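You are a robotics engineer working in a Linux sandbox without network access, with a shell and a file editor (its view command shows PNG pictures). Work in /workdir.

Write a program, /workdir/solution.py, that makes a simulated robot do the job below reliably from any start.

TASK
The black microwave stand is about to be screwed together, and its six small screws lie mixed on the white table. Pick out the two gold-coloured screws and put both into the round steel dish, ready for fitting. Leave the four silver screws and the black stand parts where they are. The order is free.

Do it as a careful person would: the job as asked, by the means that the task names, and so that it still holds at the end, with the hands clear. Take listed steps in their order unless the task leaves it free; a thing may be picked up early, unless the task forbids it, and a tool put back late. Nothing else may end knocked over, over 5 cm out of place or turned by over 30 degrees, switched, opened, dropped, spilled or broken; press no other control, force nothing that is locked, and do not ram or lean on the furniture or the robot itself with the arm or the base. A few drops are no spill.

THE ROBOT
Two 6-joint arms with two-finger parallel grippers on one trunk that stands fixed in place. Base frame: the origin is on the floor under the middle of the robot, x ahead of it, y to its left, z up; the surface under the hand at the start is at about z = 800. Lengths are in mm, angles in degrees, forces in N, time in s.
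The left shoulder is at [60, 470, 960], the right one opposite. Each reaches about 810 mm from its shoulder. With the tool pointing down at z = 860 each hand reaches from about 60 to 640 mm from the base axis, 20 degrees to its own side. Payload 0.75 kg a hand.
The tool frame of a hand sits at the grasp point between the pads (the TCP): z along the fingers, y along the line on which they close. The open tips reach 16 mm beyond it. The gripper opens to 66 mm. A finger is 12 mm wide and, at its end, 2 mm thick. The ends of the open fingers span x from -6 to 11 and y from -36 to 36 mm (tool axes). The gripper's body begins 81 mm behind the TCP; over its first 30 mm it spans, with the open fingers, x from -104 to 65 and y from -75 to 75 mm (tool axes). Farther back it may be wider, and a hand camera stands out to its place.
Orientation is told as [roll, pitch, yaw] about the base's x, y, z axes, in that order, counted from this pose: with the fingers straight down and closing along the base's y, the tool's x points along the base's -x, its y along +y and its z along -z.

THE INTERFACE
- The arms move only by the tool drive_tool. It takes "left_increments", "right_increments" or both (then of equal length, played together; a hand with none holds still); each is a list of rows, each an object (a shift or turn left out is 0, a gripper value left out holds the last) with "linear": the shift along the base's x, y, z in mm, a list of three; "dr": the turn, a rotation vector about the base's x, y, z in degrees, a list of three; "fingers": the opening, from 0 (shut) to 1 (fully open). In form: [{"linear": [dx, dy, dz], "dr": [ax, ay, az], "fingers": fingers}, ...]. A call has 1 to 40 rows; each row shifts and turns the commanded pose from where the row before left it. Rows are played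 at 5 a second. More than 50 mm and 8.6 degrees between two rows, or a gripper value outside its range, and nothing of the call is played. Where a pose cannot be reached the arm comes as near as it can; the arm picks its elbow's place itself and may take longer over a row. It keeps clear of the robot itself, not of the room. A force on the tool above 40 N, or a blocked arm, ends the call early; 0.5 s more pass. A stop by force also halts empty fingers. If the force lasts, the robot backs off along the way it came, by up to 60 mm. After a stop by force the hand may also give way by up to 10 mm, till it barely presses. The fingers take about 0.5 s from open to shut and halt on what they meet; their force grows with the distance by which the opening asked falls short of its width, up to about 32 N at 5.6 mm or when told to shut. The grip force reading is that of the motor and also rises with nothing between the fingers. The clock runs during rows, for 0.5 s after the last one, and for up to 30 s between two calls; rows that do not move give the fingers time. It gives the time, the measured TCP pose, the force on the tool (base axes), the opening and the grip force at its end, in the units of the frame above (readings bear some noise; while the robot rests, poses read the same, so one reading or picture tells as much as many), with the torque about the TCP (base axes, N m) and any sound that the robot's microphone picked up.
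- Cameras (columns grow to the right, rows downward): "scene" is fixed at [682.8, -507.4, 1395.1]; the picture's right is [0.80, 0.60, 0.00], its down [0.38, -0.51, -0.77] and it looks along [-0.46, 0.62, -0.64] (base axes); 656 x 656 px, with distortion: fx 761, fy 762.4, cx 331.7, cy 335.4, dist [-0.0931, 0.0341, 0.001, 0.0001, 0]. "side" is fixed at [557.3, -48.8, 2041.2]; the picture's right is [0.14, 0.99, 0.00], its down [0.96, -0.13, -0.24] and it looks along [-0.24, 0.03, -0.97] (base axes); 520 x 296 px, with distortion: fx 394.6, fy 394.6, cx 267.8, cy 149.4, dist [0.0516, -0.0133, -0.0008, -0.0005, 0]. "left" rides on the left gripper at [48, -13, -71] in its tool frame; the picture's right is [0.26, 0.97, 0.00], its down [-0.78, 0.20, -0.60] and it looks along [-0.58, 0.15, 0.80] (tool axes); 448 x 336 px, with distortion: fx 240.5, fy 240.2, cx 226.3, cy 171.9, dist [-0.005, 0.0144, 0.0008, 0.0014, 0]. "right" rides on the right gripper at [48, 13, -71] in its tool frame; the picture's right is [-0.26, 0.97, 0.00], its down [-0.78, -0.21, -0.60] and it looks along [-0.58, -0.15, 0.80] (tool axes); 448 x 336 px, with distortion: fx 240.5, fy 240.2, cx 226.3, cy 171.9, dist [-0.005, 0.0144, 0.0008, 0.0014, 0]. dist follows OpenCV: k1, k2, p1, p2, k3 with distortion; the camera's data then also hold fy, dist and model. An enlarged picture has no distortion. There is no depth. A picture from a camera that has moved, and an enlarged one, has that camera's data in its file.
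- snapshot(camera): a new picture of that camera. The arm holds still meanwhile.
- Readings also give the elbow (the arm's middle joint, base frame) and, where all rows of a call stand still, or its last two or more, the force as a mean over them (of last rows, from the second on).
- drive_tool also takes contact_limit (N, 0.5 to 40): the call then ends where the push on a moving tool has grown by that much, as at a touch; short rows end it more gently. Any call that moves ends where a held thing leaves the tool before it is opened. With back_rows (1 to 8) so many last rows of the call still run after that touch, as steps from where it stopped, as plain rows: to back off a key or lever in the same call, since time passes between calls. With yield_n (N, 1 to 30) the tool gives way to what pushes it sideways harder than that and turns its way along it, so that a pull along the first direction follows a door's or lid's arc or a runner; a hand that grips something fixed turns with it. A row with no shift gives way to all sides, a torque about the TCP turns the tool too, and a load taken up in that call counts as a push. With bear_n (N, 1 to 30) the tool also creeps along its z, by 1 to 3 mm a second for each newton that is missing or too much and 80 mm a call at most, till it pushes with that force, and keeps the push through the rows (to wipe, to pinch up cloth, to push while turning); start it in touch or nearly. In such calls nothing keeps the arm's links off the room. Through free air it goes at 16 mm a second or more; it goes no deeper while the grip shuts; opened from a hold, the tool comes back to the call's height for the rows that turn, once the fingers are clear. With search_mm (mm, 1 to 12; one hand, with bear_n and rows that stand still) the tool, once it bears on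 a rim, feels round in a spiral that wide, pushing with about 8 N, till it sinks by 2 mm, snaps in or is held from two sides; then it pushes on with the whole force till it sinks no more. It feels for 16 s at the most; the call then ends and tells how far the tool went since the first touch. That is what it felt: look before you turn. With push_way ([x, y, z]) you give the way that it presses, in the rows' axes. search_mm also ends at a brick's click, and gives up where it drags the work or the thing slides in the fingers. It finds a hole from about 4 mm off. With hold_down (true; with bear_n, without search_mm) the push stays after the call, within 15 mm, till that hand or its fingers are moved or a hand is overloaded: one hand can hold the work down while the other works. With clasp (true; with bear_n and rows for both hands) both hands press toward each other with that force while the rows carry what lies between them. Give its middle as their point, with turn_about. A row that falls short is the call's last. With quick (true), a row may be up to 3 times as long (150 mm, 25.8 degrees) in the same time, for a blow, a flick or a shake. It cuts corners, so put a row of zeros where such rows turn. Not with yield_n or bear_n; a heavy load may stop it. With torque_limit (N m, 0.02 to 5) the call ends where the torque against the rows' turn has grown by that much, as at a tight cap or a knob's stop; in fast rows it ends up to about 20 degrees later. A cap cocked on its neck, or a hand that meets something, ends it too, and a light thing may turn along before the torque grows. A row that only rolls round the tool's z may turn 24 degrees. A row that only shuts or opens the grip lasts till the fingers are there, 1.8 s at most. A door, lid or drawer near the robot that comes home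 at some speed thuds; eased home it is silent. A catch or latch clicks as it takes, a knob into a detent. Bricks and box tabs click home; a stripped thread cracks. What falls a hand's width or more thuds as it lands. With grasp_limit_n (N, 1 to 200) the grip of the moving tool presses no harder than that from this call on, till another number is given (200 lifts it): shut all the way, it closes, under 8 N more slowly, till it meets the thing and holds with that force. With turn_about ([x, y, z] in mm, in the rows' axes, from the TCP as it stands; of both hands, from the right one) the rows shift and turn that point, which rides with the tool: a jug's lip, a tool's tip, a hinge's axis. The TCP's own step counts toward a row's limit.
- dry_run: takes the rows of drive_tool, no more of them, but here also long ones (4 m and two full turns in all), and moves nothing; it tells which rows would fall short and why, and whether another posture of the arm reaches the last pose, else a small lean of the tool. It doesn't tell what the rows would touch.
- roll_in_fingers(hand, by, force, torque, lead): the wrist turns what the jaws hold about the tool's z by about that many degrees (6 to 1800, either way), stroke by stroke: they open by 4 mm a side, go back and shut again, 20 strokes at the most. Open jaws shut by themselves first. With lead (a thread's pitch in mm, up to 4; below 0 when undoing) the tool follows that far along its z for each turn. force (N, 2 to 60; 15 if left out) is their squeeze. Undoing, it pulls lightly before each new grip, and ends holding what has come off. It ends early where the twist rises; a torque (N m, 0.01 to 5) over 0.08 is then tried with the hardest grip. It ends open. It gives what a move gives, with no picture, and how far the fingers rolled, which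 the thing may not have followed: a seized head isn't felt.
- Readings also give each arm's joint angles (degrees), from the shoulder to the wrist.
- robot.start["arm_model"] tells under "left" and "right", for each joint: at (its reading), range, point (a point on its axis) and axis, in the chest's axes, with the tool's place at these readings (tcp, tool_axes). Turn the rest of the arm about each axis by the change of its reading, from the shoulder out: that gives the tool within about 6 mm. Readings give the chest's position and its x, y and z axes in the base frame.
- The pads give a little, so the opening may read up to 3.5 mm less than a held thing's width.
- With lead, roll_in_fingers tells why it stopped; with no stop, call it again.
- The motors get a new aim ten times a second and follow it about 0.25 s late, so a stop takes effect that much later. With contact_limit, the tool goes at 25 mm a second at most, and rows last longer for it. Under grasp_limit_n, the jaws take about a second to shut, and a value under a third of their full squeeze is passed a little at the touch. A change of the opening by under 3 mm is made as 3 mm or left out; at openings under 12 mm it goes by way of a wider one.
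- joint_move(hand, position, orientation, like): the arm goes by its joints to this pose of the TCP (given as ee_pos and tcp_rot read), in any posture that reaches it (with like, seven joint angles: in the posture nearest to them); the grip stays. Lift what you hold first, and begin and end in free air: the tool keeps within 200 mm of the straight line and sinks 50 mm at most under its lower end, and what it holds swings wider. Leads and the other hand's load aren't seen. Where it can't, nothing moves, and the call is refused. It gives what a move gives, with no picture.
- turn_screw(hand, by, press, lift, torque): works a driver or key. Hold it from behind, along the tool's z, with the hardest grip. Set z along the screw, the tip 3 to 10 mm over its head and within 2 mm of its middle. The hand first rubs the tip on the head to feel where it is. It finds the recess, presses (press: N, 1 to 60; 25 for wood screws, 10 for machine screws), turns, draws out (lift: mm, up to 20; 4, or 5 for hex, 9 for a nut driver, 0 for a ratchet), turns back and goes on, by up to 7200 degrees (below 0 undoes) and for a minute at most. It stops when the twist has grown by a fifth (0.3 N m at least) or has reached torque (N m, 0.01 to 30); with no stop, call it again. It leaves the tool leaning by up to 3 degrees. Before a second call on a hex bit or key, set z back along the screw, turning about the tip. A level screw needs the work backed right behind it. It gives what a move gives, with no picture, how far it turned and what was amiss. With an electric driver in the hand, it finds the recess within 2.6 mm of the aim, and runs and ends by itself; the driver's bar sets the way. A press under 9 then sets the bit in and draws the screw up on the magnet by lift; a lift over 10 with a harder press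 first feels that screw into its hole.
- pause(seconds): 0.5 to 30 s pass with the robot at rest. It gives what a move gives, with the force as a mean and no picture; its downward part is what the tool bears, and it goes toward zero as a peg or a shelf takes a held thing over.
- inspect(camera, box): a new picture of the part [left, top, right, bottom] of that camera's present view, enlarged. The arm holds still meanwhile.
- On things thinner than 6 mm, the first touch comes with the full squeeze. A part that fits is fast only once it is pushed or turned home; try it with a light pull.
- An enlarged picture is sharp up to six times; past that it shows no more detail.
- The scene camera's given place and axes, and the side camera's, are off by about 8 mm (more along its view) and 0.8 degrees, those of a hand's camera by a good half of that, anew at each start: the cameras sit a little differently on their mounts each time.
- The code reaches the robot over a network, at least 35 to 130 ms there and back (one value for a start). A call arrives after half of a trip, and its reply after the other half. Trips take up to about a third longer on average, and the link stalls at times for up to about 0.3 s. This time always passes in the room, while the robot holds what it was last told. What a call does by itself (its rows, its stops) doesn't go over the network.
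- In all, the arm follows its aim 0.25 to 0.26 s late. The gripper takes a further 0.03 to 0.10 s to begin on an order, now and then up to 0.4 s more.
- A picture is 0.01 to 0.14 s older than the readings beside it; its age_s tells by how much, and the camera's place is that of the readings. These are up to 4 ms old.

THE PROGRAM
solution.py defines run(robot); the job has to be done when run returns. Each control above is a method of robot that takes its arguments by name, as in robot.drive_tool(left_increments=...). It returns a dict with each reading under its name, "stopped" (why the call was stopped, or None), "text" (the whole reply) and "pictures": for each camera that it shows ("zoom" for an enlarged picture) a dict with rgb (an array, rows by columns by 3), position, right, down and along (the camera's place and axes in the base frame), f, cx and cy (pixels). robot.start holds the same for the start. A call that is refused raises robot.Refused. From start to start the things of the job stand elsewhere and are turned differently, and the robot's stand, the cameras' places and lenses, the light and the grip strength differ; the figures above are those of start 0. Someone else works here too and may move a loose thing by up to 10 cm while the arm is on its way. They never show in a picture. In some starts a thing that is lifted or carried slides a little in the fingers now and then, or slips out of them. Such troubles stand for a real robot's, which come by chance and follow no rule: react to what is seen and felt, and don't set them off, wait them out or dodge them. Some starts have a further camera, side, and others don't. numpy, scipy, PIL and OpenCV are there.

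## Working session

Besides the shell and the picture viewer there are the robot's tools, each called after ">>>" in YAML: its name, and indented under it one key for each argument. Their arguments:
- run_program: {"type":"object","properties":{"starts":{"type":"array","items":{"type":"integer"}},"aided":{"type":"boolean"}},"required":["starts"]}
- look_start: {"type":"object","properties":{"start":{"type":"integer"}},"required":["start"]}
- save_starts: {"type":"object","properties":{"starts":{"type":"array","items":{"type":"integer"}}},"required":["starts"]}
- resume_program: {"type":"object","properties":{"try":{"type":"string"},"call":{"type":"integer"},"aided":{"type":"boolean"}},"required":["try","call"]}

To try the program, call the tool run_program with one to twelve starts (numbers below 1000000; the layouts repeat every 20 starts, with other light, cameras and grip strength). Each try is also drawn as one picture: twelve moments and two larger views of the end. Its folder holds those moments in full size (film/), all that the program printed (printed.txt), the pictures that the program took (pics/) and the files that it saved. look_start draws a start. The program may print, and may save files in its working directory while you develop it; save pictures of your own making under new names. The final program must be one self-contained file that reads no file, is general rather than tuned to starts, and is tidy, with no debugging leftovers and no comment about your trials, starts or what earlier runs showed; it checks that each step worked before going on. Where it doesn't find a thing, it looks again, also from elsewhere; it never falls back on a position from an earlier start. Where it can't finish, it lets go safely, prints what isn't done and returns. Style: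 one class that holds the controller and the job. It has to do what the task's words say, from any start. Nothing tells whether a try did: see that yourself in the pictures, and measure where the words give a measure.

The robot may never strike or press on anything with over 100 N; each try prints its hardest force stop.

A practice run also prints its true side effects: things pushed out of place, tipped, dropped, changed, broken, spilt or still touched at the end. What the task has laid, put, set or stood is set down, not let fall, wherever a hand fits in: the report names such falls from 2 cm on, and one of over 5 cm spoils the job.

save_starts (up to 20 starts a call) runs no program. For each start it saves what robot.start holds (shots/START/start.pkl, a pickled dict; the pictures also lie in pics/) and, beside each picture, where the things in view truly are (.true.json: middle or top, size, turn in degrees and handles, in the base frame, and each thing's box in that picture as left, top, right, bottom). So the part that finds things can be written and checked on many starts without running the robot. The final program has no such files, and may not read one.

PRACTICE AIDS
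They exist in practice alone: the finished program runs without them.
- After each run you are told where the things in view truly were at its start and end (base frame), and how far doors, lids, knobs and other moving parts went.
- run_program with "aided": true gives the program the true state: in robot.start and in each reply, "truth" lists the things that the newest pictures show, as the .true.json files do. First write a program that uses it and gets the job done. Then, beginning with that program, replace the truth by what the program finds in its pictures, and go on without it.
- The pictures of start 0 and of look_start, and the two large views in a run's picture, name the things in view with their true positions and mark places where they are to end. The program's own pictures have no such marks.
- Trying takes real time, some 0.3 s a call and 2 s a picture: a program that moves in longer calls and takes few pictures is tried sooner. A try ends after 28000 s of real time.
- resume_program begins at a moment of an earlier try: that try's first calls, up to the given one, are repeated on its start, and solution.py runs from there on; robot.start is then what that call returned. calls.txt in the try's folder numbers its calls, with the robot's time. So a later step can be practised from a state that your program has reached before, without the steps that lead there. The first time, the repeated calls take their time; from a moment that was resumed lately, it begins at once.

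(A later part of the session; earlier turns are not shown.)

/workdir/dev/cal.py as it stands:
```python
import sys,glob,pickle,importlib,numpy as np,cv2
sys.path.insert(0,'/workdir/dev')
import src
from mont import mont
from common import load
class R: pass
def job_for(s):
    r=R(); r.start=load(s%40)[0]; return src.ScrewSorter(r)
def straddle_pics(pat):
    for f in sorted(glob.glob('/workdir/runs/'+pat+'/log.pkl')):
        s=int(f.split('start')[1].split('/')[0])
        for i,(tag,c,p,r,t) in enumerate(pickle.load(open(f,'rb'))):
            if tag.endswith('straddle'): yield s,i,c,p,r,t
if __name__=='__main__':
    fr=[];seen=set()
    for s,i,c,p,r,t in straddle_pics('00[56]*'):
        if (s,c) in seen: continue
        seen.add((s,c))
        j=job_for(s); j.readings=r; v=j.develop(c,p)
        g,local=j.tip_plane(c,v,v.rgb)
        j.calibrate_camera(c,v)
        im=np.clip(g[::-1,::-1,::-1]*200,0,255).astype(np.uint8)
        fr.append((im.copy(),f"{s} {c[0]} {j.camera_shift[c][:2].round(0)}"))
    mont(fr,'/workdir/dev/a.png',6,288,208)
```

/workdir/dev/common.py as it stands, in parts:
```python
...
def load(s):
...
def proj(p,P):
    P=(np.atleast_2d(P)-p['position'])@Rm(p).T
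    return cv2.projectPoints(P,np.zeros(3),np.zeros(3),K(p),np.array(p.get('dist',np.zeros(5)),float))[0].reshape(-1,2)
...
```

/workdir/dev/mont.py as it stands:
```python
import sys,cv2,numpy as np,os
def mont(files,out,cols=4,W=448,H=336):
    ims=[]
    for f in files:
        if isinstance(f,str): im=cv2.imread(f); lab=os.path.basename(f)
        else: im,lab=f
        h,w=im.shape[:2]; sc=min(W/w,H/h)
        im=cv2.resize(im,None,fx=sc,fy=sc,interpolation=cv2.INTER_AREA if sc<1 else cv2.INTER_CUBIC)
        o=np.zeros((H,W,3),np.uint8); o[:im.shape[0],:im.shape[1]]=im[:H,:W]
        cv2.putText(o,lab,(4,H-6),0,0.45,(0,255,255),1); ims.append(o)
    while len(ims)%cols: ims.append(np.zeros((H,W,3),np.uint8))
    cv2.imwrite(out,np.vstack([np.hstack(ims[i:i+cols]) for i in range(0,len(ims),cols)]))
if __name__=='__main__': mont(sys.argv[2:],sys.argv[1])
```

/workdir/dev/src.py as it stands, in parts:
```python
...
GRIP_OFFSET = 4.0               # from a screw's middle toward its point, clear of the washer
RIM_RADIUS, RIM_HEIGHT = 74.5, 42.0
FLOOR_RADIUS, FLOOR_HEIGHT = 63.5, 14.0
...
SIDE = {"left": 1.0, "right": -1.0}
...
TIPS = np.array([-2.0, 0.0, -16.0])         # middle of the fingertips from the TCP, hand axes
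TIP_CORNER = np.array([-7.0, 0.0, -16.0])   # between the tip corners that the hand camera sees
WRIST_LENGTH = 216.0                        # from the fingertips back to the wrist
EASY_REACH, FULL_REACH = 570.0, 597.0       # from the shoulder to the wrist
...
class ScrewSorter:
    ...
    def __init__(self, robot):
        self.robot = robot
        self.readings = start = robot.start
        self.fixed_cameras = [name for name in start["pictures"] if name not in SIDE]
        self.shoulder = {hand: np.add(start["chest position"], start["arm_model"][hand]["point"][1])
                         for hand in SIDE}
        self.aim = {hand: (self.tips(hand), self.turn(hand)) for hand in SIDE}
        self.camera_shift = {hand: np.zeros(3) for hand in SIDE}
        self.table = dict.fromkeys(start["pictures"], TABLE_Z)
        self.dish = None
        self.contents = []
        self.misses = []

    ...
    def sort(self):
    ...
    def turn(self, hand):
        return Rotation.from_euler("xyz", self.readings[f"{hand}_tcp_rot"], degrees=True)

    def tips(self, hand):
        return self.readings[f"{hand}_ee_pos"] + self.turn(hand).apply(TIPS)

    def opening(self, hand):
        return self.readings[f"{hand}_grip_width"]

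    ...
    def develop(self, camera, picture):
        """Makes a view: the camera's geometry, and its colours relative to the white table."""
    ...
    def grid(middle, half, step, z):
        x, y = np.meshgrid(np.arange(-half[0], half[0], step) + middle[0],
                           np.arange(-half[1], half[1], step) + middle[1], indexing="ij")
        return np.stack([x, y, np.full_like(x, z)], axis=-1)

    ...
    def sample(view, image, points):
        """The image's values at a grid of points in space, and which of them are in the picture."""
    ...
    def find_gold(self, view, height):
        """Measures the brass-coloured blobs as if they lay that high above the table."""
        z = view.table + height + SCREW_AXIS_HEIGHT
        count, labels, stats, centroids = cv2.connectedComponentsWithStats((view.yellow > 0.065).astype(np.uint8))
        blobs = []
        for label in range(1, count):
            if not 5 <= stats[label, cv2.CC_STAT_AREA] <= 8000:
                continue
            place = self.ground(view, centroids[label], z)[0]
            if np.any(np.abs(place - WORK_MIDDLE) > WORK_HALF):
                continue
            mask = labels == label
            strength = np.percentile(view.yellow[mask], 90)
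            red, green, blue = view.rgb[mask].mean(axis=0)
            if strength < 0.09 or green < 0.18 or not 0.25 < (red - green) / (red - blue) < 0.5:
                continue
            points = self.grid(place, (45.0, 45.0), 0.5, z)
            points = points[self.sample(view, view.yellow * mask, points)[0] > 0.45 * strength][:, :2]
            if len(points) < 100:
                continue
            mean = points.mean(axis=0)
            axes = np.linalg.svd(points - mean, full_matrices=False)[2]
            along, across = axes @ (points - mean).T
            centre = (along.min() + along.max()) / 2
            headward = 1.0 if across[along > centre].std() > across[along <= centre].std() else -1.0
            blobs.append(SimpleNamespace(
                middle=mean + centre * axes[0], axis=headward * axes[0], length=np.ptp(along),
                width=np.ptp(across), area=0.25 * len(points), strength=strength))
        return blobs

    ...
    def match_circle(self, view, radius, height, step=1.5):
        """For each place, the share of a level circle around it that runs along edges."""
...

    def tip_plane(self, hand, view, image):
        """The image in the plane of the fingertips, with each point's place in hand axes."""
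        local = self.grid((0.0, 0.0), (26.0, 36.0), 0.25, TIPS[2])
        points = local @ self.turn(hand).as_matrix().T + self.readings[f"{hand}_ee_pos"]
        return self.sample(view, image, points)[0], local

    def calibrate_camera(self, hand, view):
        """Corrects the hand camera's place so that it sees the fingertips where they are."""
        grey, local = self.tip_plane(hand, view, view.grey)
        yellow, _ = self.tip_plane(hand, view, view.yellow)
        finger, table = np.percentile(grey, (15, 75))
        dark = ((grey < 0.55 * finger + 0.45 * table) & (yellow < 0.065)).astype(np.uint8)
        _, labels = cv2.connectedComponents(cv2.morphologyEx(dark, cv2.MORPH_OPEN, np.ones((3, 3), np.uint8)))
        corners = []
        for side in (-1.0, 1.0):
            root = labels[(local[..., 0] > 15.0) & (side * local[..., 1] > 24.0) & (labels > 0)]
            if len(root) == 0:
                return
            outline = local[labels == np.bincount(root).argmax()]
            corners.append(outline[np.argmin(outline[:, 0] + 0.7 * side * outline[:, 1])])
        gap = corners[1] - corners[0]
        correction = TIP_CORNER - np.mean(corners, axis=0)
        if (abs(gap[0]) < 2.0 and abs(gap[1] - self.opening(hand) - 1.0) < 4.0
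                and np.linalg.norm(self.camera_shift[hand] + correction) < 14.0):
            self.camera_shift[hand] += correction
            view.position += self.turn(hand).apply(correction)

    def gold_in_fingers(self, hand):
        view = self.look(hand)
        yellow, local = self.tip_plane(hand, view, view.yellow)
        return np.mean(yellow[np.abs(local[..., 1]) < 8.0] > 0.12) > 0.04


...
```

View /workdir/dev/a.png

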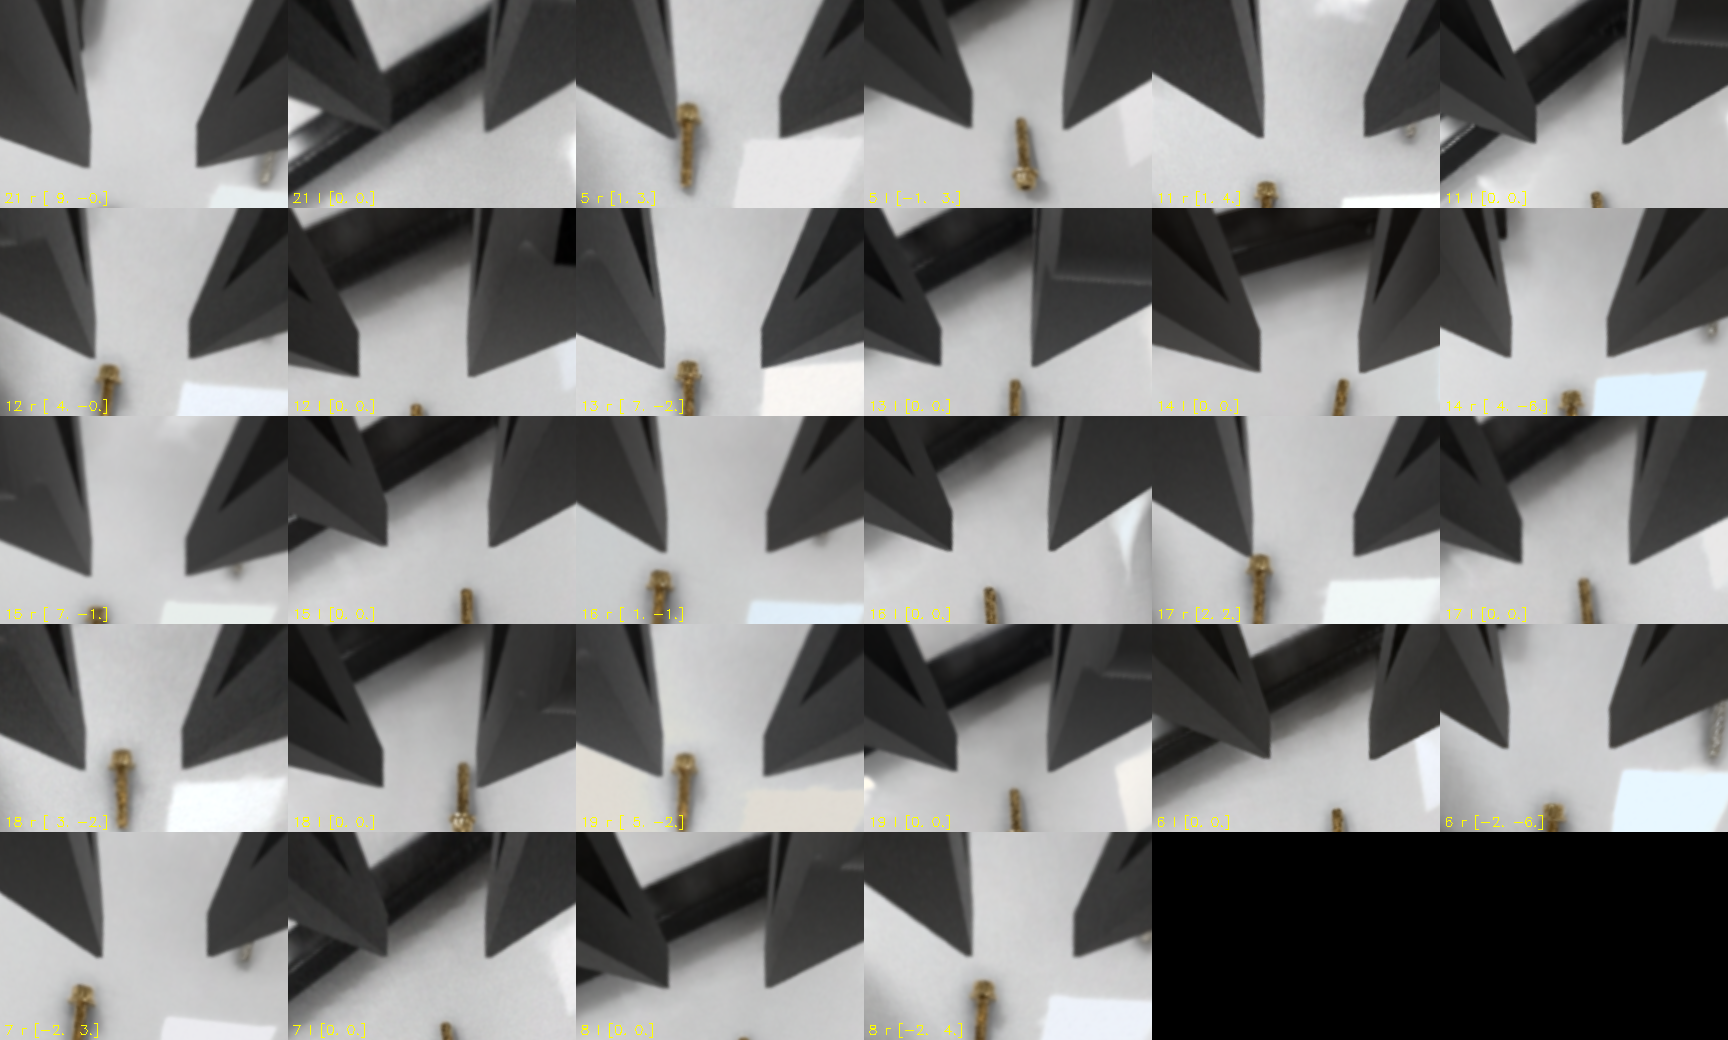

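```bash
cd /workdir && cat > dev/cal2.py <<'E'
from cal import *
from src import *
def tip_corners(self,hand,view):
    local = self.grid((-7.0, 0.0), (26.0, 56.0), 0.25, TIPS[2])
    points = local @ self.turn(hand).as_matrix().T + self.readings[f"{hand}_ee_pos"]
    grey,ins=self.sample(view, view.grey, points)
    grey=np.clip(grey,0.4,0.8).astype(np.float32)
    x,y=np.mgrid[-20:21,-20:21]
    out=[]
    for side in (-1,1):
        ang=np.degrees(np.arctan2(side*y,x)); disc=np.hypot(x,y)<=20
        wedge=disc&(ang>=0)&(ang<=68); rest=disc&~wedge
        k=(rest/rest.sum()-wedge/wedge.sum()).astype(np.float32)/0.4
        sc=cv2.filter2D(grey,-1,k)
        sc[np.linalg.norm(local[...,:2]-[-7,side*self.opening(hand)/2],axis=-1)>20]=0
        b=np.unravel_index(np.argmax(sc),sc.shape); out.append((local[b],sc[b]))
    return out
for f in sorted(glob.glob('/workdir/runs/00[56]*/log.pkl'))[:5]:
    s=int(f.split('start')[1].split('/')[0]); j=job_for(s)
    for hand in SIDE:
      for i,(tag,c,p,r,t) in enumerate(pickle.load(open(f,'rb'))):
        if c!=hand or r[c+'_grip_width']<15: continue
        j.readings=r; v=j.develop(c,p)
        (a,sa),(b,sb)=tip_corners(j,c,v)
        print(s,c[0],i,tag.split('/')[-1][:8].ljust(8),r[c+'_grip_width'],((a+b)/2)[:2].round(1),(b-a)[:2].round(1),round(float(sa),2),round(float(sb),2))
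E
cd dev && python3 cal2.py
```

```text
21 l 11          65.9 [-16.5   3.8] [-17.5  74.5] 0.95 0.61
21 l 13 look_int 65.9 [-17.2  -3.2] [18.5 68. ] 0.59 0.94
21 l 14 straddle 24.6 [ -4.9 -10.4] [3.8 6.2] 0.93 0.67
21 l 15 straddle 24.6 [-7.4 -1.4] [-0.2 24.2] 0.92 0.94
21 l 16 straddle 24.6 [-7.1 -1.4] [-0.2 24.2] 0.92 0.94
21 l 17 straddle 24.6 [-7.1 -1.6] [-0.2 24.2] 0.92 0.94
21 l 18 straddle 24.3 [-10.5  13.1] [12.5 15.8] 0.55 0.57
21 l 21 look_int 65.9 [-17.   -3.5] [18.5 69.5] 0.59 0.84
21 r 0 look_int 65.9 [-14.4  -0.1] [ 0.8 92.8] 0.65 0.64
21 r 1 straddle 24.3 [-16.    0.1] [ 0.  27.8] 0.93 0.93
21 r 2 straddle 24.3 [-16.    0.6] [ 0.  28.2] 0.94 0.8
21 r 3 straddle 24.3 [-15.9   0.2] [-0.2 27.5] 0.94 0.91
21 r 4 straddle 25.0 [-16.6   0.2] [ 0.2 27. ] 0.7 0.6
21 r 8 look_int 65.9 [-13.5  -7. ] [ 5.  58.5] 0.84 0.67
21 r 12          65.9 [-16.4   0. ] [ 0.2 72.5] 0.93 0.94
5 l 11          66.0 [-16.6  -0.5] [-20.8  67. ] 0.95 0.0
5 l 13 look_int 66.0 [-12.5  -4.4] [14.  66.2] 0.7 0.95
5 l 14 look_int 66.0 [-13.4  -0.8] [15.2 59. ] 0.63 0.95
5 l 15 straddle 24.1 [-6.1 -2.5] [ 0.2 23.5] 0.93 0.95
5 l 16 straddle 24.1 [-6.  -2.5] [ 0.  23.5] 0.94 0.92
5 l 17 straddle 24.1 [-6.  -2.2] [ 0.  23.5] 0.94 0.95
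5 l 18 straddle 24.1 [-6.  -2.5] [ 0.  23.5] 0.73 0.94
5 l 19 straddle 24.1 [2.5 0.1] [-1.  58.2] 0.49 0.58
5 l 22 look_int 65.3 [-13.4   3.5] [25.2 84. ] 0.73 0.62
5 r 0 look_int 66.0 [-7.1 -6.6] [ 4.2 61.2] 0.9 0.64
5 r 1 straddle 24.1 [-8.1 -1. ] [ 1.2 29. ] 0.94 0.6
5 r 2 straddle 24.1 [-8.8 -1.8] [ 0. 27.] 0.94 0.86
5 r 3 straddle 24.1 [-9. -2.] [ 0.  26.5] 0.94 0.93
5 r 4 straddle 23.4 [-4.1  7.5] [11.2 44.5] 0.64 0.52
5 r 8 look_int 65.7 [-7.8 -5.2] [ 2.  64.5] 0.91 0.65
5 r 12          65.7 [-9.1 -2.5] [-0.2 71. ] 0.93 0.95
11 l 10          66.0 [-4.1 -6.6] [13.2 44.2] 0.95 0.53
11 l 12 look_int 66.0 [-6.  -9.5] [-8.  84.5] 0.55 0.84
11 l 13 straddle 24.0 [-10.1   0.9] [-0.2 22.2] 0.94 0.94
11 l 14 straddle 24.0 [-10.2   1.1] [ 0.  22.2] 0.94 0.96
11 l 15 straddle 24.0 [-10.    1.1] [ 0.  22.2] 0.94 0.95
11 l 16 straddle 23.8 [2.5 6.6] [-17.5  34.2] 0.53 0.6
11 l 20 look_int 66.0 [-18.1  -3.5] [15.8 71. ] 0.61 0.92
11 r 0 look_int 66.0 [ -9.4 -10.4] [-2.2 57.2] 0.94 0.66
11 r 1 straddle 24.1 [-8.4 -4.5] [ 0.2 26. ] 0.95 0.94
11 r 2 straddle 24.1 [-8.2 -4.1] [ 0.5 26.2] 0.94 0.86
11 r 3 straddle 24.1 [-8.2 -4.8] [ 0. 26.] 0.94 0.93
11 r 4 straddle 24.3 [-9.1 -4.8] [ 0.2 25. ] 0.66 0.61
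11 r 7 look_int 65.6 [-6.4 -9.5] [ 3.2 59.5] 0.93 0.65
11 r 11          65.6 [-8.9 -4.9] [-0.2 68.8] 0.94 0.95
12 l 10          65.9 [-21.4  -1.6] [-10.8  63.2] 0.94 0.0
12 l 12 look_int 65.9 [-15.   -3.6] [-4.  90.2] 0.63 0.93
12 l 13 straddle 24.3 [-16.4   4.4] [-0.2 28.2] 0.92 0.94
12 l 14 straddle 24.3 [-16.4   3.6] [-0.8 29.2] 0.77 0.94
12 l 15 straddle 24.3 [-16.1   3.6] [-0.8 29.8] 0.65 0.93
12 l 16 straddle 24.3 [-14.1  -2.4] [-5.2 41.2] 0.6 0.94
12 l 17 straddle 24.3 [-11.1  -0.8] [-6.8 62.5] 0.59 0.61
12 l 20          65.9 [-11.1 -10.1] [ 9.8 46.2] 0.94 0.0
12 l 22 look_int 65.9 [-15.2  -3. ] [-3.5 89. ] 0.63 0.93
12 l 23 straddle 18.1 [-16.1   4.6] [-0.2 21.2] 0.94 0.94
12 l 24 straddle 18.1 [-13.6  -2.9] [-6.2 35.8] 0.59 0.93
12 l 25 straddle 18.1 [-13.5  -2.9] [-6.5 36.2] 0.58 0.94
12 l 26 straddle 18.1 [-13.2  -3. ] [-6.5 36.5] 0.59 0.93
12 l 29          65.9 [-12.1  -9.9] [ 8.2 45.8] 0.94 0.0
12 l 31 look_int 65.9 [-15.   -3.8] [-4. 90.] 0.64 0.93
12 l 32 straddle 24.3 [-16.4   4.4] [-0.2 28.2] 0.93 0.94
12 l 33 straddle 24.3 [-16.5   4.2] [-0.5 28.5] 0.82 0.94
12 l 34 straddle 24.3 [-16.2   4.1] [-0.5 29.2] 0.69 0.94
12 l 35 straddle 24.3 [-16.5   4. ] [-0.5 29. ] 0.76 0.93
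12 l 36 straddle 24.3 [-11.2  -0.8] [-7.  62.5] 0.59 0.61
12 l 45 look_int 65.6 [-20.6   3.6] [ 7.8 76.8] 0.58 0.8
12 r 0 look_int 65.9 [-13.8  -3.6] [-4.  56.8] 0.93 0.64
12 r 1 straddle 23.5 [-11.5   0.6] [ 0.5 24.8] 0.94 0.88
12 r 2 straddle 23.5 [-11.2   0.6] [ 0.5 24.8] 0.94 0.87
12 r 3 straddle 23.5 [-11.8   0.6] [ 0.5 24.2] 0.94 0.92
12 r 4 straddle 23.8 [-7.6 10. ] [10.2 42.5] 0.57 0.53
12 r 7 look_int 65.9 [-12.   -3.6] [-0.5 59.8] 0.74 0.64
12 r 11          65.9 [-11.8   0.4] [ 0.5 66.2] 0.93 0.95
12 r 21          65.9 [-11.9   0.5] [ 0.2 66. ] 0.93 0.95
12 r 30          65.9 [-11.8   0.5] [ 0.5 66. ] 0.93 0.95
12 r 42 deliver  65.9 [-11.5   0.2] [ 0.5 66. ] 0.94 0.95
13 l 11          65.9 [-20.2   2.2] [-13.   55.5] 0.95 0.0
13 l 13 look_int 65.9 [-10.2  -5.5] [-7.  84.5] 0.61 0.94
13 l 14 straddle 24.1 [-13.6   5.2] [-0.2 23.5] 0.95 0.94
13 l 15 straddle 24.1 [-12.9   4.2] [-0.8 24.5] 0.68 0.95
13 l 16 straddle 24.1 [-0.6  5.1] [-25.8  23.8] 0.55 0.94
13 l 17 straddle 24.1 [-5.4  0.2] [-9.8 60.5] 0.54 0.62
13 l 20 look_int 65.9 [-9.6 -6.1] [-7.2 85.8] 0.61 0.94
13 r 0 look_int 65.9 [-12.9   5.6] [ 2.2 77.8] 0.77 0.64
13 r 1 straddle 24.1 [-14.1   1.9] [ 0.2 25.2] 0.94 0.9
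13 r 2 straddle 24.1 [-13.9   2.1] [ 0.2 25.2] 0.95 0.93
13 r 3 straddle 24.1 [-14.2   1.9] [ 0.  25.2] 0.94 0.9
13 r 4 straddle 24.5 [-14.4   1.9] [ 0.2 25.2] 0.75 0.6
13 r 8 look_int 65.9 [-13.1  -5.6] [ 1.2 57.2] 0.72 0.66
13 r 12          65.9 [-14.2   1.9] [ 0.  66.8] 0.93 0.95
```

```bash
cd /workdir && python3 - <<'E'
s=open('dev/src.py').read()
a=s.index('    def tip_plane(');b=s.index('    def gold_in_fingers')
s=s[:a]+'''    def tip_plane(self, hand, view, image):
        """The image in the plane of the fingertips, with each point's place in hand axes."""
        local = self.grid(TIP_CORNER, (26.0, 56.0), 0.25, TIP_CORNER[2])
        points = local @ self.turn(hand).as_matrix().T + self.readings[f"{hand}_ee_pos"]
        return self.sample(view, image, points)[0], local

    def calibrate_camera(self, hand, view):
        """Corrects the hand camera's place so that it sees the fingertips where they are."""
        grey, local = self.tip_plane(hand, view, np.clip(view.grey, 0.35, 1.0))
        local = local[20:-20, 20:-20]
        x, y = np.mgrid[-20:21, -20:21]
        corners = []
        for side in (-1.0, 1.0):
            bearing = np.degrees(np.arctan2(side * y, x))
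            beside_finger = ((bearing < 0.0) | (bearing > 68.0)).astype(np.float32)
            fit = cv2.matchTemplate(grey, beside_finger, cv2.TM_CCOEFF_NORMED)
            fit[np.abs(side * local[..., 1] - self.opening(hand) / 2) > 18.0] = 0.0
            if fit.max() < 0.9:
                return
            corners.append(local[np.unravel_index(np.argmax(fit), fit.shape)])
        gap = corners[1] - corners[0]
        scale = (self.opening(hand) + TIP_BEVEL) / max(gap[1], 1.0)
        camera = self.turn(hand).inv().apply(view.position - self.readings[f"{hand}_ee_pos"])
        correction = TIP_CORNER + scale * (camera - np.mean(corners, axis=0)) - camera
        if abs(gap[0]) < 1.5 and np.linalg.norm(self.camera_shift[hand] + correction) < 20.0:
            self.camera_shift[hand] += correction
            view.position += self.turn(hand).apply(correction)

'''+s[b:]
s=s.replace('''WRIST_LENGTH =''','''TIP_BEVEL = 1.2                             # these corners stand so much wider than the opening
WRIST_LENGTH =''')
open('dev/src.py','w').write(s)
E
cat > dev/cal2.py <<'E'
from cal import *
from src import *
for f in sorted(glob.glob('/workdir/runs/'+sys.argv[1]+'/log.pkl')):
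    s=int(f.split('start')[1].split('/')[0]); j=job_for(s)
    for hand in SIDE:
      o=[]
      for i,(tag,c,p,r,t) in enumerate(pickle.load(open(f,'rb'))):
        if c!=hand or r[c+'_grip_width']<15: continue
        j.readings=r; j.camera_shift[c]=np.zeros(3); v=j.develop(c,p); j.calibrate_camera(c,v)
        sh=j.camera_shift[c]
        o.append(('W' if r[c+'_grip_width']>50 else '')+('-' if not sh.any() else '%.0f,%.0f,%.0f'%tuple(sh)))
      print(s,hand[0],' '.join(o))
E
cd dev && python3 cal2.py '00[56]*'
```

```text
21 l W- W- - -3,0,8 -3,0,8 -3,0,9 - W-
21 r W- 11,-1,-5 - 11,-1,-4 - W- W12,-1,-6
5 l W- W- W- -5,1,9 -5,1,11 -5,1,9 - - W-
5 r W- - - 3,2,-2 - W- W4,2,-4
11 l W- W- -3,-3,15 -2,-3,14 -2,-3,13 - W-
11 r W- 2,5,0 - 2,5,-1 - W- W3,5,-2
12 l W- W- 12,-3,-6 - - - - W- W- 12,-4,-5 - - - W- W- 12,-3,-6 - - - - W-
12 r W- - - 4,-0,3 - W- W5,-0,2 W5,-0,2 W4,-0,2 W4,0,2
13 l W- W- - - - - W-
13 r W- - 7,-2,2 - - W- W8,-2,1
14 l W- - 8,4,1 9,3,1 9,4,1 - W- W-
14 r W4,-6,2 W- 3,-6,4 4,-6,4 3,-6,4 - W-
15 l W- W- W- 1,2,-2 1,2,-2 1,2,-2 - W-
15 r W- 5,-0,6 - 6,-0,6 - W- W6,-0,5
16 l W- W- -1,-3,6 -1,-3,5 - - W-
16 r W- 1,-1,0 1,-1,0 1,-1,0 - W- W2,-0,-1
17 l W- W- 7,-1,-6 7,-1,-6 6,-1,-5 - W-
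17 r W- - - 3,2,-1 - W- W4,2,-3
18 l W- W- - - - 5,-1,6 - W-
18 r W- 3,-2,2 3,-2,2 3,-2,2 - W- W4,-2,1
19 l W- W- 1,-3,9 - - - W-
19 r W- - 6,-2,-1 6,-2,-1 - W- W7,-2,-2
6 l W- -0,6,3 0,6,2 -0,6,2 - W- W-
6 r W- W- -2,-6,1 - -1,-6,-0 - W-
7 l W- W- - -2,1,1 -2,1,0 - W-
7 r W- 1,2,-4 1,2,-5 1,2,-5 1,2,-4 - W- W2,2,-7
8 l W- 6,-1,3 - 6,-1,2 - W- W-
8 r W1,3,-4 W- -0,3,-2 - -0,4,-3 - W-
```

```bash
cd /workdir/dev && cat > cal3.py <<'E'
from cal import *
from src import *
data=[]
for s,i,c,p,r,t in straddle_pics('00[56]*'):
    j=job_for(s); j.readings=r; v=j.develop(c,p)
    data.append((s,c,j.opening(c),)+j.tip_plane(c,v,v.grey)+(j.tip_plane(c,v,v.yellow)[0],))
def corners(o,grey,local,yel,lo,hi,ang,R):
    g=np.clip(np.where(yel>0.065,0.8,grey),lo,hi).astype(np.float32); local=local[R:-R,R:-R]; x,y=np.mgrid[-R:R+1,-R:R+1]; out=[];sc=[]
    for side in (-1,1):
        b=np.degrees(np.arctan2(side*y,x))
        fit=np.max([cv2.matchTemplate(g,cv2.GaussianBlur(((b<0)|(b>a)).astype(np.float32),(0,0),2),cv2.TM_CCOEFF_NORMED) for a in ang],axis=0)
        fit[np.abs(side*local[...,1]-o/2)>18]=0
        sc.append(fit.max()); out.append(local[np.unravel_index(np.argmax(fit),fit.shape)])
    return out,sc
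for par in [(0.0,1.0,(68,),20),(0.0,1.0,(55,66,77),20),(0.0,0.8,(55,66,77),14)]:
    print(par); last=None
    for s,c,o,g,l,y in data:
        (a,b),sc=corners(o,g,l,y,*par)
        if (s,c)!=last: print('\n',s,c[0],end=' '); last=(s,c)
        ok=abs((b-a)[0])<1.5 and 0.8<(o+1.2)/max(1,(b-a)[1])<1.25
        print('%.2f'%min(sc)+('(%.1f,%.1f,%.2f)'%(*((a+b)/2)[:2],(o+1.2)/(b-a)[1]) if ok and par[3]==14 else '' if ok else 'x'),end=' ')
    print()
E
python3 cal3.py
```

```text
(0.0, 1.0, (68,), 20)

 21 r 0.99 0.89 0.98 0.78 
 21 l 0.85x 0.99 0.99 0.99 0.87x 
 5 r 0.94x 0.90 0.98 0.87x 
 5 l 0.99 0.97 0.99 0.86 0.82x 
 11 r 0.99 0.94 0.93 0.81 
 11 l 0.97 0.98 0.98 0.85 
 12 r 0.95 0.92 0.95 0.89x 
 12 l 0.99 0.91x 0.92x 0.91 0.84x 0.99 0.96x 0.96x 0.95x 0.99 0.93x 0.93x 0.91x 0.87x 
 13 r 0.93 0.95 0.88 0.71x 
 13 l 0.97 0.90 0.82 0.74x 
 14 l 0.95 0.99 0.97 0.97 0.83 
 14 r 0.99 0.95 0.95 0.87x 
 15 r 0.99 0.93 0.97 0.87x 
 15 l 0.99 0.99 0.99 0.86x 
 16 r 0.98 0.97 0.98 0.86x 
 16 l 0.98 0.97 0.84 0.79 
 17 r 0.92 0.94 0.97 0.90x 
 17 l 0.99 0.96 0.97 0.86x 
 18 r 0.99 0.98 0.96 0.87x 
 18 l 0.86 0.85 0.92 0.95 0.84x 
 19 r 0.91 0.96 0.99 0.88x 
 19 l 0.98 0.91 0.72x 0.75x 
 6 l 0.97 0.99 0.98 0.78x 
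 6 r 0.99 0.92 0.97 0.90x 
 7 r 0.99 0.99 0.97 0.97 0.85x 
 7 l 0.85x 0.99 0.98 0.82x 
 8 l 0.98 0.83 0.97 0.91x 
 8 r 0.99 0.96 0.94 0.81 
(0.0, 1.0, (55, 66, 77), 20)

 21 r 0.99 0.90 0.98 0.79 
 21 l 0.87x 1.00 1.00 0.99 0.89x 
 5 r 0.94x 0.90 0.98 0.88x 
 5 l 0.99 0.97 0.99 0.86 0.85x 
 11 r 0.99 0.94 0.93 0.83 
 11 l 0.98 0.99 0.98 0.87x 
 12 r 0.95 0.92 0.95 0.91x 
 12 l 0.99 0.93x 0.95x 0.92x 0.85x 0.99 0.98x 0.98x 0.97x 0.99 0.94x 0.95x 0.92x 0.90x 
 13 r 0.93 0.95 0.88 0.73x 
 13 l 0.97 0.90 0.84 0.78x 
 14 l 0.96 0.99 0.97 0.98 0.84 
 14 r 0.99 0.95 0.95 0.88x 
 15 r 1.00 0.93 0.98 0.89x 
 15 l 0.99 0.99 0.99 0.89x 
 16 r 0.98 0.97 0.98 0.87x 
 16 l 0.99 0.97 0.84 0.82x 
 17 r 0.92 0.94 0.97 0.90x 
 17 l 1.00 0.96 0.97 0.89x 
 18 r 0.99 0.98 0.96 0.88x 
 18 l 0.86 0.86 0.92 0.95 0.85x 
 19 r 0.93x 0.96 0.99 0.89x 
 19 l 0.98 0.91 0.76x 0.79x 
 6 l 0.97 0.99 0.98 0.82x 
 6 r 0.99 0.92 0.97 0.91x 
 7 r 0.99 0.99 0.97 0.97 0.85x 
 7 l 0.87x 0.99 0.99 0.85x 
 8 l 0.98 0.82 0.97 0.91x 
 8 r 0.99 0.96 0.94 0.82 
(0.0, 0.8, (55, 66, 77), 14)

 21 r 0.99(-16.0,0.1,0.94) 0.94(-15.8,0.2,0.93) 0.99(-15.9,0.2,0.94) 0.89x 
 21 l 0.89x 0.99(-7.4,-1.4,1.06) 0.99(-7.1,-1.4,1.06) 0.99(-7.5,-1.5,1.07) 0.91x 
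 5 r 0.97(-8.8,-2.5,0.99) 0.98(-8.9,-1.8,0.95) 0.99(-9.0,-1.9,0.96) 0.91x 
 5 l 0.99(-6.4,-2.5,1.08) 0.99(-6.0,-2.6,1.09) 0.99(-6.1,-2.2,1.08) 0.90(-6.0,-2.5,1.08) 0.92x 
 11 r 0.98(-8.4,-4.6,0.98) 0.98(-8.5,-4.4,0.98) 0.99(-8.4,-4.8,0.99) 0.85(-8.2,-6.6,1.20) 
 11 l 0.98(-10.0,1.0,1.15) 0.99(-10.2,1.1,1.13) 0.99(-10.1,1.2,1.15) 0.87x 
 12 r 0.99(-11.6,0.4,1.02) 0.98(-11.4,0.4,1.02) 0.99(-11.9,0.5,1.03) 0.91x 
 12 l 0.99(-16.2,4.5,0.91) 0.93(-16.4,4.4,0.92) 0.94x 0.90x 0.88x 0.99(-16.0,4.8,0.92) 0.98x 0.99x 0.98x 0.99(-16.2,4.5,0.91) 0.94x 0.95x 0.91x 0.91x 
 13 r 0.98(-14.0,1.6,1.02) 0.98(-13.9,2.1,1.02) 0.98(-14.2,1.9,1.02) 0.87x 
 13 l 0.99(-13.6,5.1,1.09) 0.93(-13.1,4.9,1.09) 0.80x 0.85x 
 14 l 0.98(-15.1,-3.6,1.00) 0.98(-15.1,-3.9,1.00) 0.99(-15.4,-3.5,1.01) 0.99(-15.4,-3.6,1.00) 0.92x 
 14 r 0.98(-11.4,6.1,1.02) 0.99(-11.8,6.2,1.03) 0.99(-11.5,5.9,1.04) 0.91x 
 15 r 0.99(-14.0,1.2,1.04) 0.99(-14.0,1.5,1.04) 0.99(-14.2,1.2,1.07) 0.90x 
 15 l 0.99(-6.8,-1.8,0.96) 0.99(-7.0,-1.8,0.96) 0.99(-6.6,-1.6,0.97) 0.89x 
 16 r 0.99(-8.1,0.8,0.99) 0.99(-7.9,0.6,0.98) 0.99(-8.0,0.6,1.00) 0.89x 
 16 l 0.98(-8.0,1.6,1.03) 0.98(-7.9,1.9,1.03) 0.91(-8.0,1.9,1.03) 0.89x 
 17 r 0.98(-9.2,-2.0,0.97) 0.99(-9.4,-2.0,0.97) 0.99(-9.2,-2.6,0.98) 0.93x 
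 17 l 0.99(-11.0,1.9,0.92) 0.99(-11.0,1.8,0.93) 0.99(-11.0,1.8,0.93) 0.90(-11.2,1.8,0.97) 
 18 r 0.99(-10.5,2.5,1.00) 0.99(-10.1,2.4,1.01) 0.99(-10.8,2.4,1.01) 0.89x 
 18 l 0.89(-15.0,0.6,1.10) 0.93(-14.6,0.1,1.05) 0.99(-14.8,0.5,1.06) 0.99(-14.5,0.0,1.06) 0.91x 
 19 r 0.98(-12.1,1.6,0.96) 0.99(-12.4,1.8,0.97) 0.99(-12.0,1.4,0.98) 0.91x 
 19 l 0.99(-11.0,1.2,1.10) 0.94(-10.5,0.9,1.09) 0.81x 0.89x 
 6 l 0.98(-8.0,-6.1,1.02) 0.98(-7.9,-5.8,1.01) 0.98(-7.5,-5.9,1.02) 0.88x 
 6 r 0.98(-5.1,6.2,0.98) 0.98(-5.2,6.4,0.99) 0.99(-5.1,6.4,0.99) 0.90x 
 7 r 0.99(-5.5,-2.8,0.93) 0.98(-5.4,-2.8,0.93) 0.99(-5.1,-3.0,0.93) 0.99(-5.4,-3.1,0.93) 0.90x 
 7 l 0.93(-5.6,-1.5,1.02) 0.99(-5.2,-0.9,0.99) 0.99(-5.4,-1.0,1.00) 0.89x 
 8 l 0.99(-13.2,0.6,1.01) 0.96(-12.9,1.1,1.01) 0.99(-13.1,1.0,1.02) 0.92x 
 8 r 0.99(-5.4,-3.8,0.95) 0.99(-5.4,-3.8,0.95) 0.99(-5.1,-4.1,0.94) 0.89x 
```

```bash
cd /workdir && python3 - <<'E'
s=open('dev/src.py').read()
a=s.index('    def calibrate_camera(');b=s.index('    def gold_in_fingers')
s=s[:a]+'''    def calibrate_camera(self, hand, view):
        """Corrects the hand camera's place so that it sees the fingertips where they are."""
        backdrop = np.where(view.yellow > GOLD_YELLOW, 0.8, np.minimum(view.grey, 0.8))
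        grey, local = self.tip_plane(hand, view, backdrop.astype(np.float32))
        bright = cv2.blur(grey, (29, 29))[14:-14, 14:-14] > 0.45
        local = local[14:-14, 14:-14]
        x, y = np.mgrid[-14:15, -14:15]
        corners, quality = [], 1.0
        for side in (-1.0, 1.0):
            bearing = np.degrees(np.arctan2(side * y, x))
            wedge = cv2.GaussianBlur(((bearing < 0.0) | (bearing > 66.0)).astype(np.float32), (0, 0), 2.0)
            fit = cv2.matchTemplate(grey, wedge, cv2.TM_CCOEFF_NORMED)
            fit *= bright & (np.abs(side * local[..., 1] - self.opening(hand) / 2) < 16.0)
            corners.append(local[np.unravel_index(np.argmax(fit), fit.shape)])
            quality = min(quality, fit.max())
        gap = corners[1] - corners[0]
        scale = (self.opening(hand) + TIP_BEVEL) / max(gap[1], 1.0)
        if quality > self.camera_quality[hand] and abs(gap[0]) < 1.5 and 0.78 < scale < 1.25:
            camera = self.turn(hand).inv().apply(view.position - self.readings[f"{hand}_ee_pos"])
            correction = TIP_CORNER + scale * (camera - np.mean(corners, axis=0)) - camera
            self.camera_quality[hand] = quality
            self.camera_shift[hand] += correction
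            view.position += self.turn(hand).apply(correction)

'''+s[b:]
s=s.replace('''        self.table = dict.fromkeys''','''        self.camera_quality = dict.fromkeys(SIDE, 0.88)
        self.table = dict.fromkeys''')
s=s.replace("(view.yellow > 0.065)","(view.yellow > GOLD_YELLOW)").replace("RIM_RADIUS, RIM_HEIGHT =","GOLD_YELLOW = 0.065             # brass is yellower than this, relative to the table\nRIM_RADIUS, RIM_HEIGHT =")
open('dev/src.py','w').write(s)
E
cat > dev/dish.py <<'E'
from cal import *
from src import *
fr=[]
for f in sorted(glob.glob('/workdir/runs/'+sys.argv[1]+'/log.pkl')):
    s=int(f.split('start')[1].split('/')[0]); j=job_for(s); o=[]
    for i,(tag,c,p,r,t) in enumerate(pickle.load(open(f,'rb'))):
        if c not in SIDE: continue
        j.readings=r; v=j.develop(c,p)
        if tag.endswith('straddle'): j.calibrate_camera(c,v)
        if tag.endswith('deliver') and r[c+'_grip_width']<15:
            d=[x['centre'] for x in t if 'dish' in x['name']][0]
            rim, points = j.match_circle(v, RIM_RADIUS, RIM_HEIGHT)
            floor, _ = j.match_circle(v, FLOOR_RADIUS, FLOOR_HEIGHT)
            score = (2 * rim + cv2.dilate(floor, np.ones((5, 5), np.uint8))) / 3
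            best = np.unravel_index(np.argmax(score), score.shape)
            rival = score[np.linalg.norm(points - points[best], axis=-1) > 15.0].max()
            o.append(f"{c[0]}{i} z{j.tips(c)[2]-800:.0f} e{(points[best][:2]-d[:2]).round().astype(int)} {score[best]:.2f}/{rival:.2f}")
            if j.tips(c)[2]<880:
                from common import proj
                im=p['rgb'][:,:,::-1].copy(); a=np.radians(np.arange(0,360,6)); pp=dict(p,position=v.position)
                for R_,H in ((RIM_RADIUS,RIM_HEIGHT),(FLOOR_RADIUS,FLOOR_HEIGHT)):
                  for u in proj(pp,np.c_[points[best][0]+R_*np.cos(a),points[best][1]+R_*np.sin(a),a*0+800+H]):
                    if abs(u).max()<2000: cv2.circle(im,tuple(int(x) for x in u),2,(0,0,255),-1)
                fr.append((im,f'{s} {c[0]}{i} {score[best]:.2f}/{rival:.2f}',score[best]))
    print(s,{h[0]:j.camera_shift[h].round().tolist() for h in SIDE},' | '.join(o))
fr.sort(key=lambda x:x[2]); mont([x[:2] for x in fr[:8]],'/workdir/dev/a.png',4)
E
cd dev && python3 dish.py '00[56]*'
```

```text
21 {'l': [-3.0, 1.0, 7.0], 'r': [11.0, -1.0, -6.0]} r6 z61 e[96 16] 0.19/0.17 | r7 z119 e[ 7 -8] 0.32/0.16 | l20 z66 e[ 1 -5] 0.32/0.17
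5 {'l': [-4.0, 2.0, 8.0], 'r': [4.0, 1.0, -4.0]} r6 z67 e[5 8] 0.25/0.16 | r7 z117 e[ 6 10] 0.38/0.19 | l21 z65 e[ 6 -4] 0.32/0.19
11 {'l': [-2.0, -3.0, 12.0], 'r': [2.0, 4.0, -1.0]} r6 z67 e[4 2] 0.29/0.18 | l18 z67 e[-4 12] 0.31/0.17 | l19 z110 e[-6  8] 0.34/0.20
12 {'l': [12.0, -3.0, -8.0], 'r': [4.0, -0.0, 2.0]} r6 z68 e[ 4 -2] 0.26/0.22 | l38 z67 e[254 -14] 0.21/0.17 | l39 z104 e[3 0] 0.24/0.19 | l43 z70 e[ 6 -2] 0.25/0.16 | l44 z108 e[8 0] 0.28/0.17
13 {'l': [4.0, -7.0, 8.0], 'r': [6.0, -2.0, 2.0]} r6 z67 e[ 10 -10] 0.24/0.19 | r7 z117 e[  7 -10] 0.33/0.21 | l19 z67 e[ 4 -4] 0.32/0.16
14 {'l': [9.0, 4.0, 1.0], 'r': [3.0, -6.0, 3.0]} l7 z67 e[170  88] 0.20/0.19 | l8 z106 e[8 0] 0.29/0.16 | r20 z65 e[0 0] 0.24/0.20 | r21 z121 e[-2  6] 0.38/0.18
15 {'l': [1.0, 2.0, -3.0], 'r': [6.0, -1.0, 5.0]} r6 z70 e[62 12] 0.19/0.19 | r7 z108 e[-2  5] 0.25/0.18 | r11 z75 e[0 5] 0.23/0.19 | r12 z108 e[-2  8] 0.28/0.18 | l24 z67 e[2 1] 0.26/0.18
16 {'l': [-0.0, -2.0, 3.0], 'r': [1.0, -1.0, -0.0]} r6 z67 e[0 0] 0.29/0.17 | l18 z66 e[2 2] 0.31/0.20
17 {'l': [7.0, -1.0, -6.0], 'r': [3.0, 2.0, -2.0]} r6 z68 e[ 0 -1] 0.26/0.16 | l18 z69 e[ 5 -8] 0.27/0.17 | l19 z115 e[  2 -10] 0.30/0.17
18 {'l': [6.0, -1.0, 6.0], 'r': [4.0, -2.0, 1.0]} r6 z67 e[163 -89] 0.22/0.18 | r7 z126 e[-2  0] 0.39/0.20 | l20 z67 e[ 4 -4] 0.20/0.17 | l21 z129 e[ 1 -5] 0.29/0.21
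19 {'l': [1.0, -3.0, 9.0], 'r': [6.0, -2.0, -2.0]} r6 z65 e[ 58 -38] 0.18/0.17 | r7 z110 e[ 1 -6] 0.31/0.18 | l19 z65 e[ 6 -4] 0.29/0.17
6 {'l': [0.0, 6.0, 1.0], 'r': [-1.0, -6.0, -1.0]} l6 z65 e[3 0] 0.29/0.16 | r18 z66 e[8 6] 0.31/0.19
7 {'l': [-1.0, 1.0, -1.0], 'r': [1.0, 2.0, -6.0]} r7 z69 e[0 2] 0.31/0.17 | l19 z68 e[ 2 -2] 0.35/0.17
8 {'l': [6.0, -1.0, 1.0], 'r': [0.0, 3.0, -5.0]} l6 z68 e[0 2] 0.24/0.18 | l7 z130 e[-3  2] 0.34/0.19 | r19 z69 e[ 2 -2] 0.27/0.16
```

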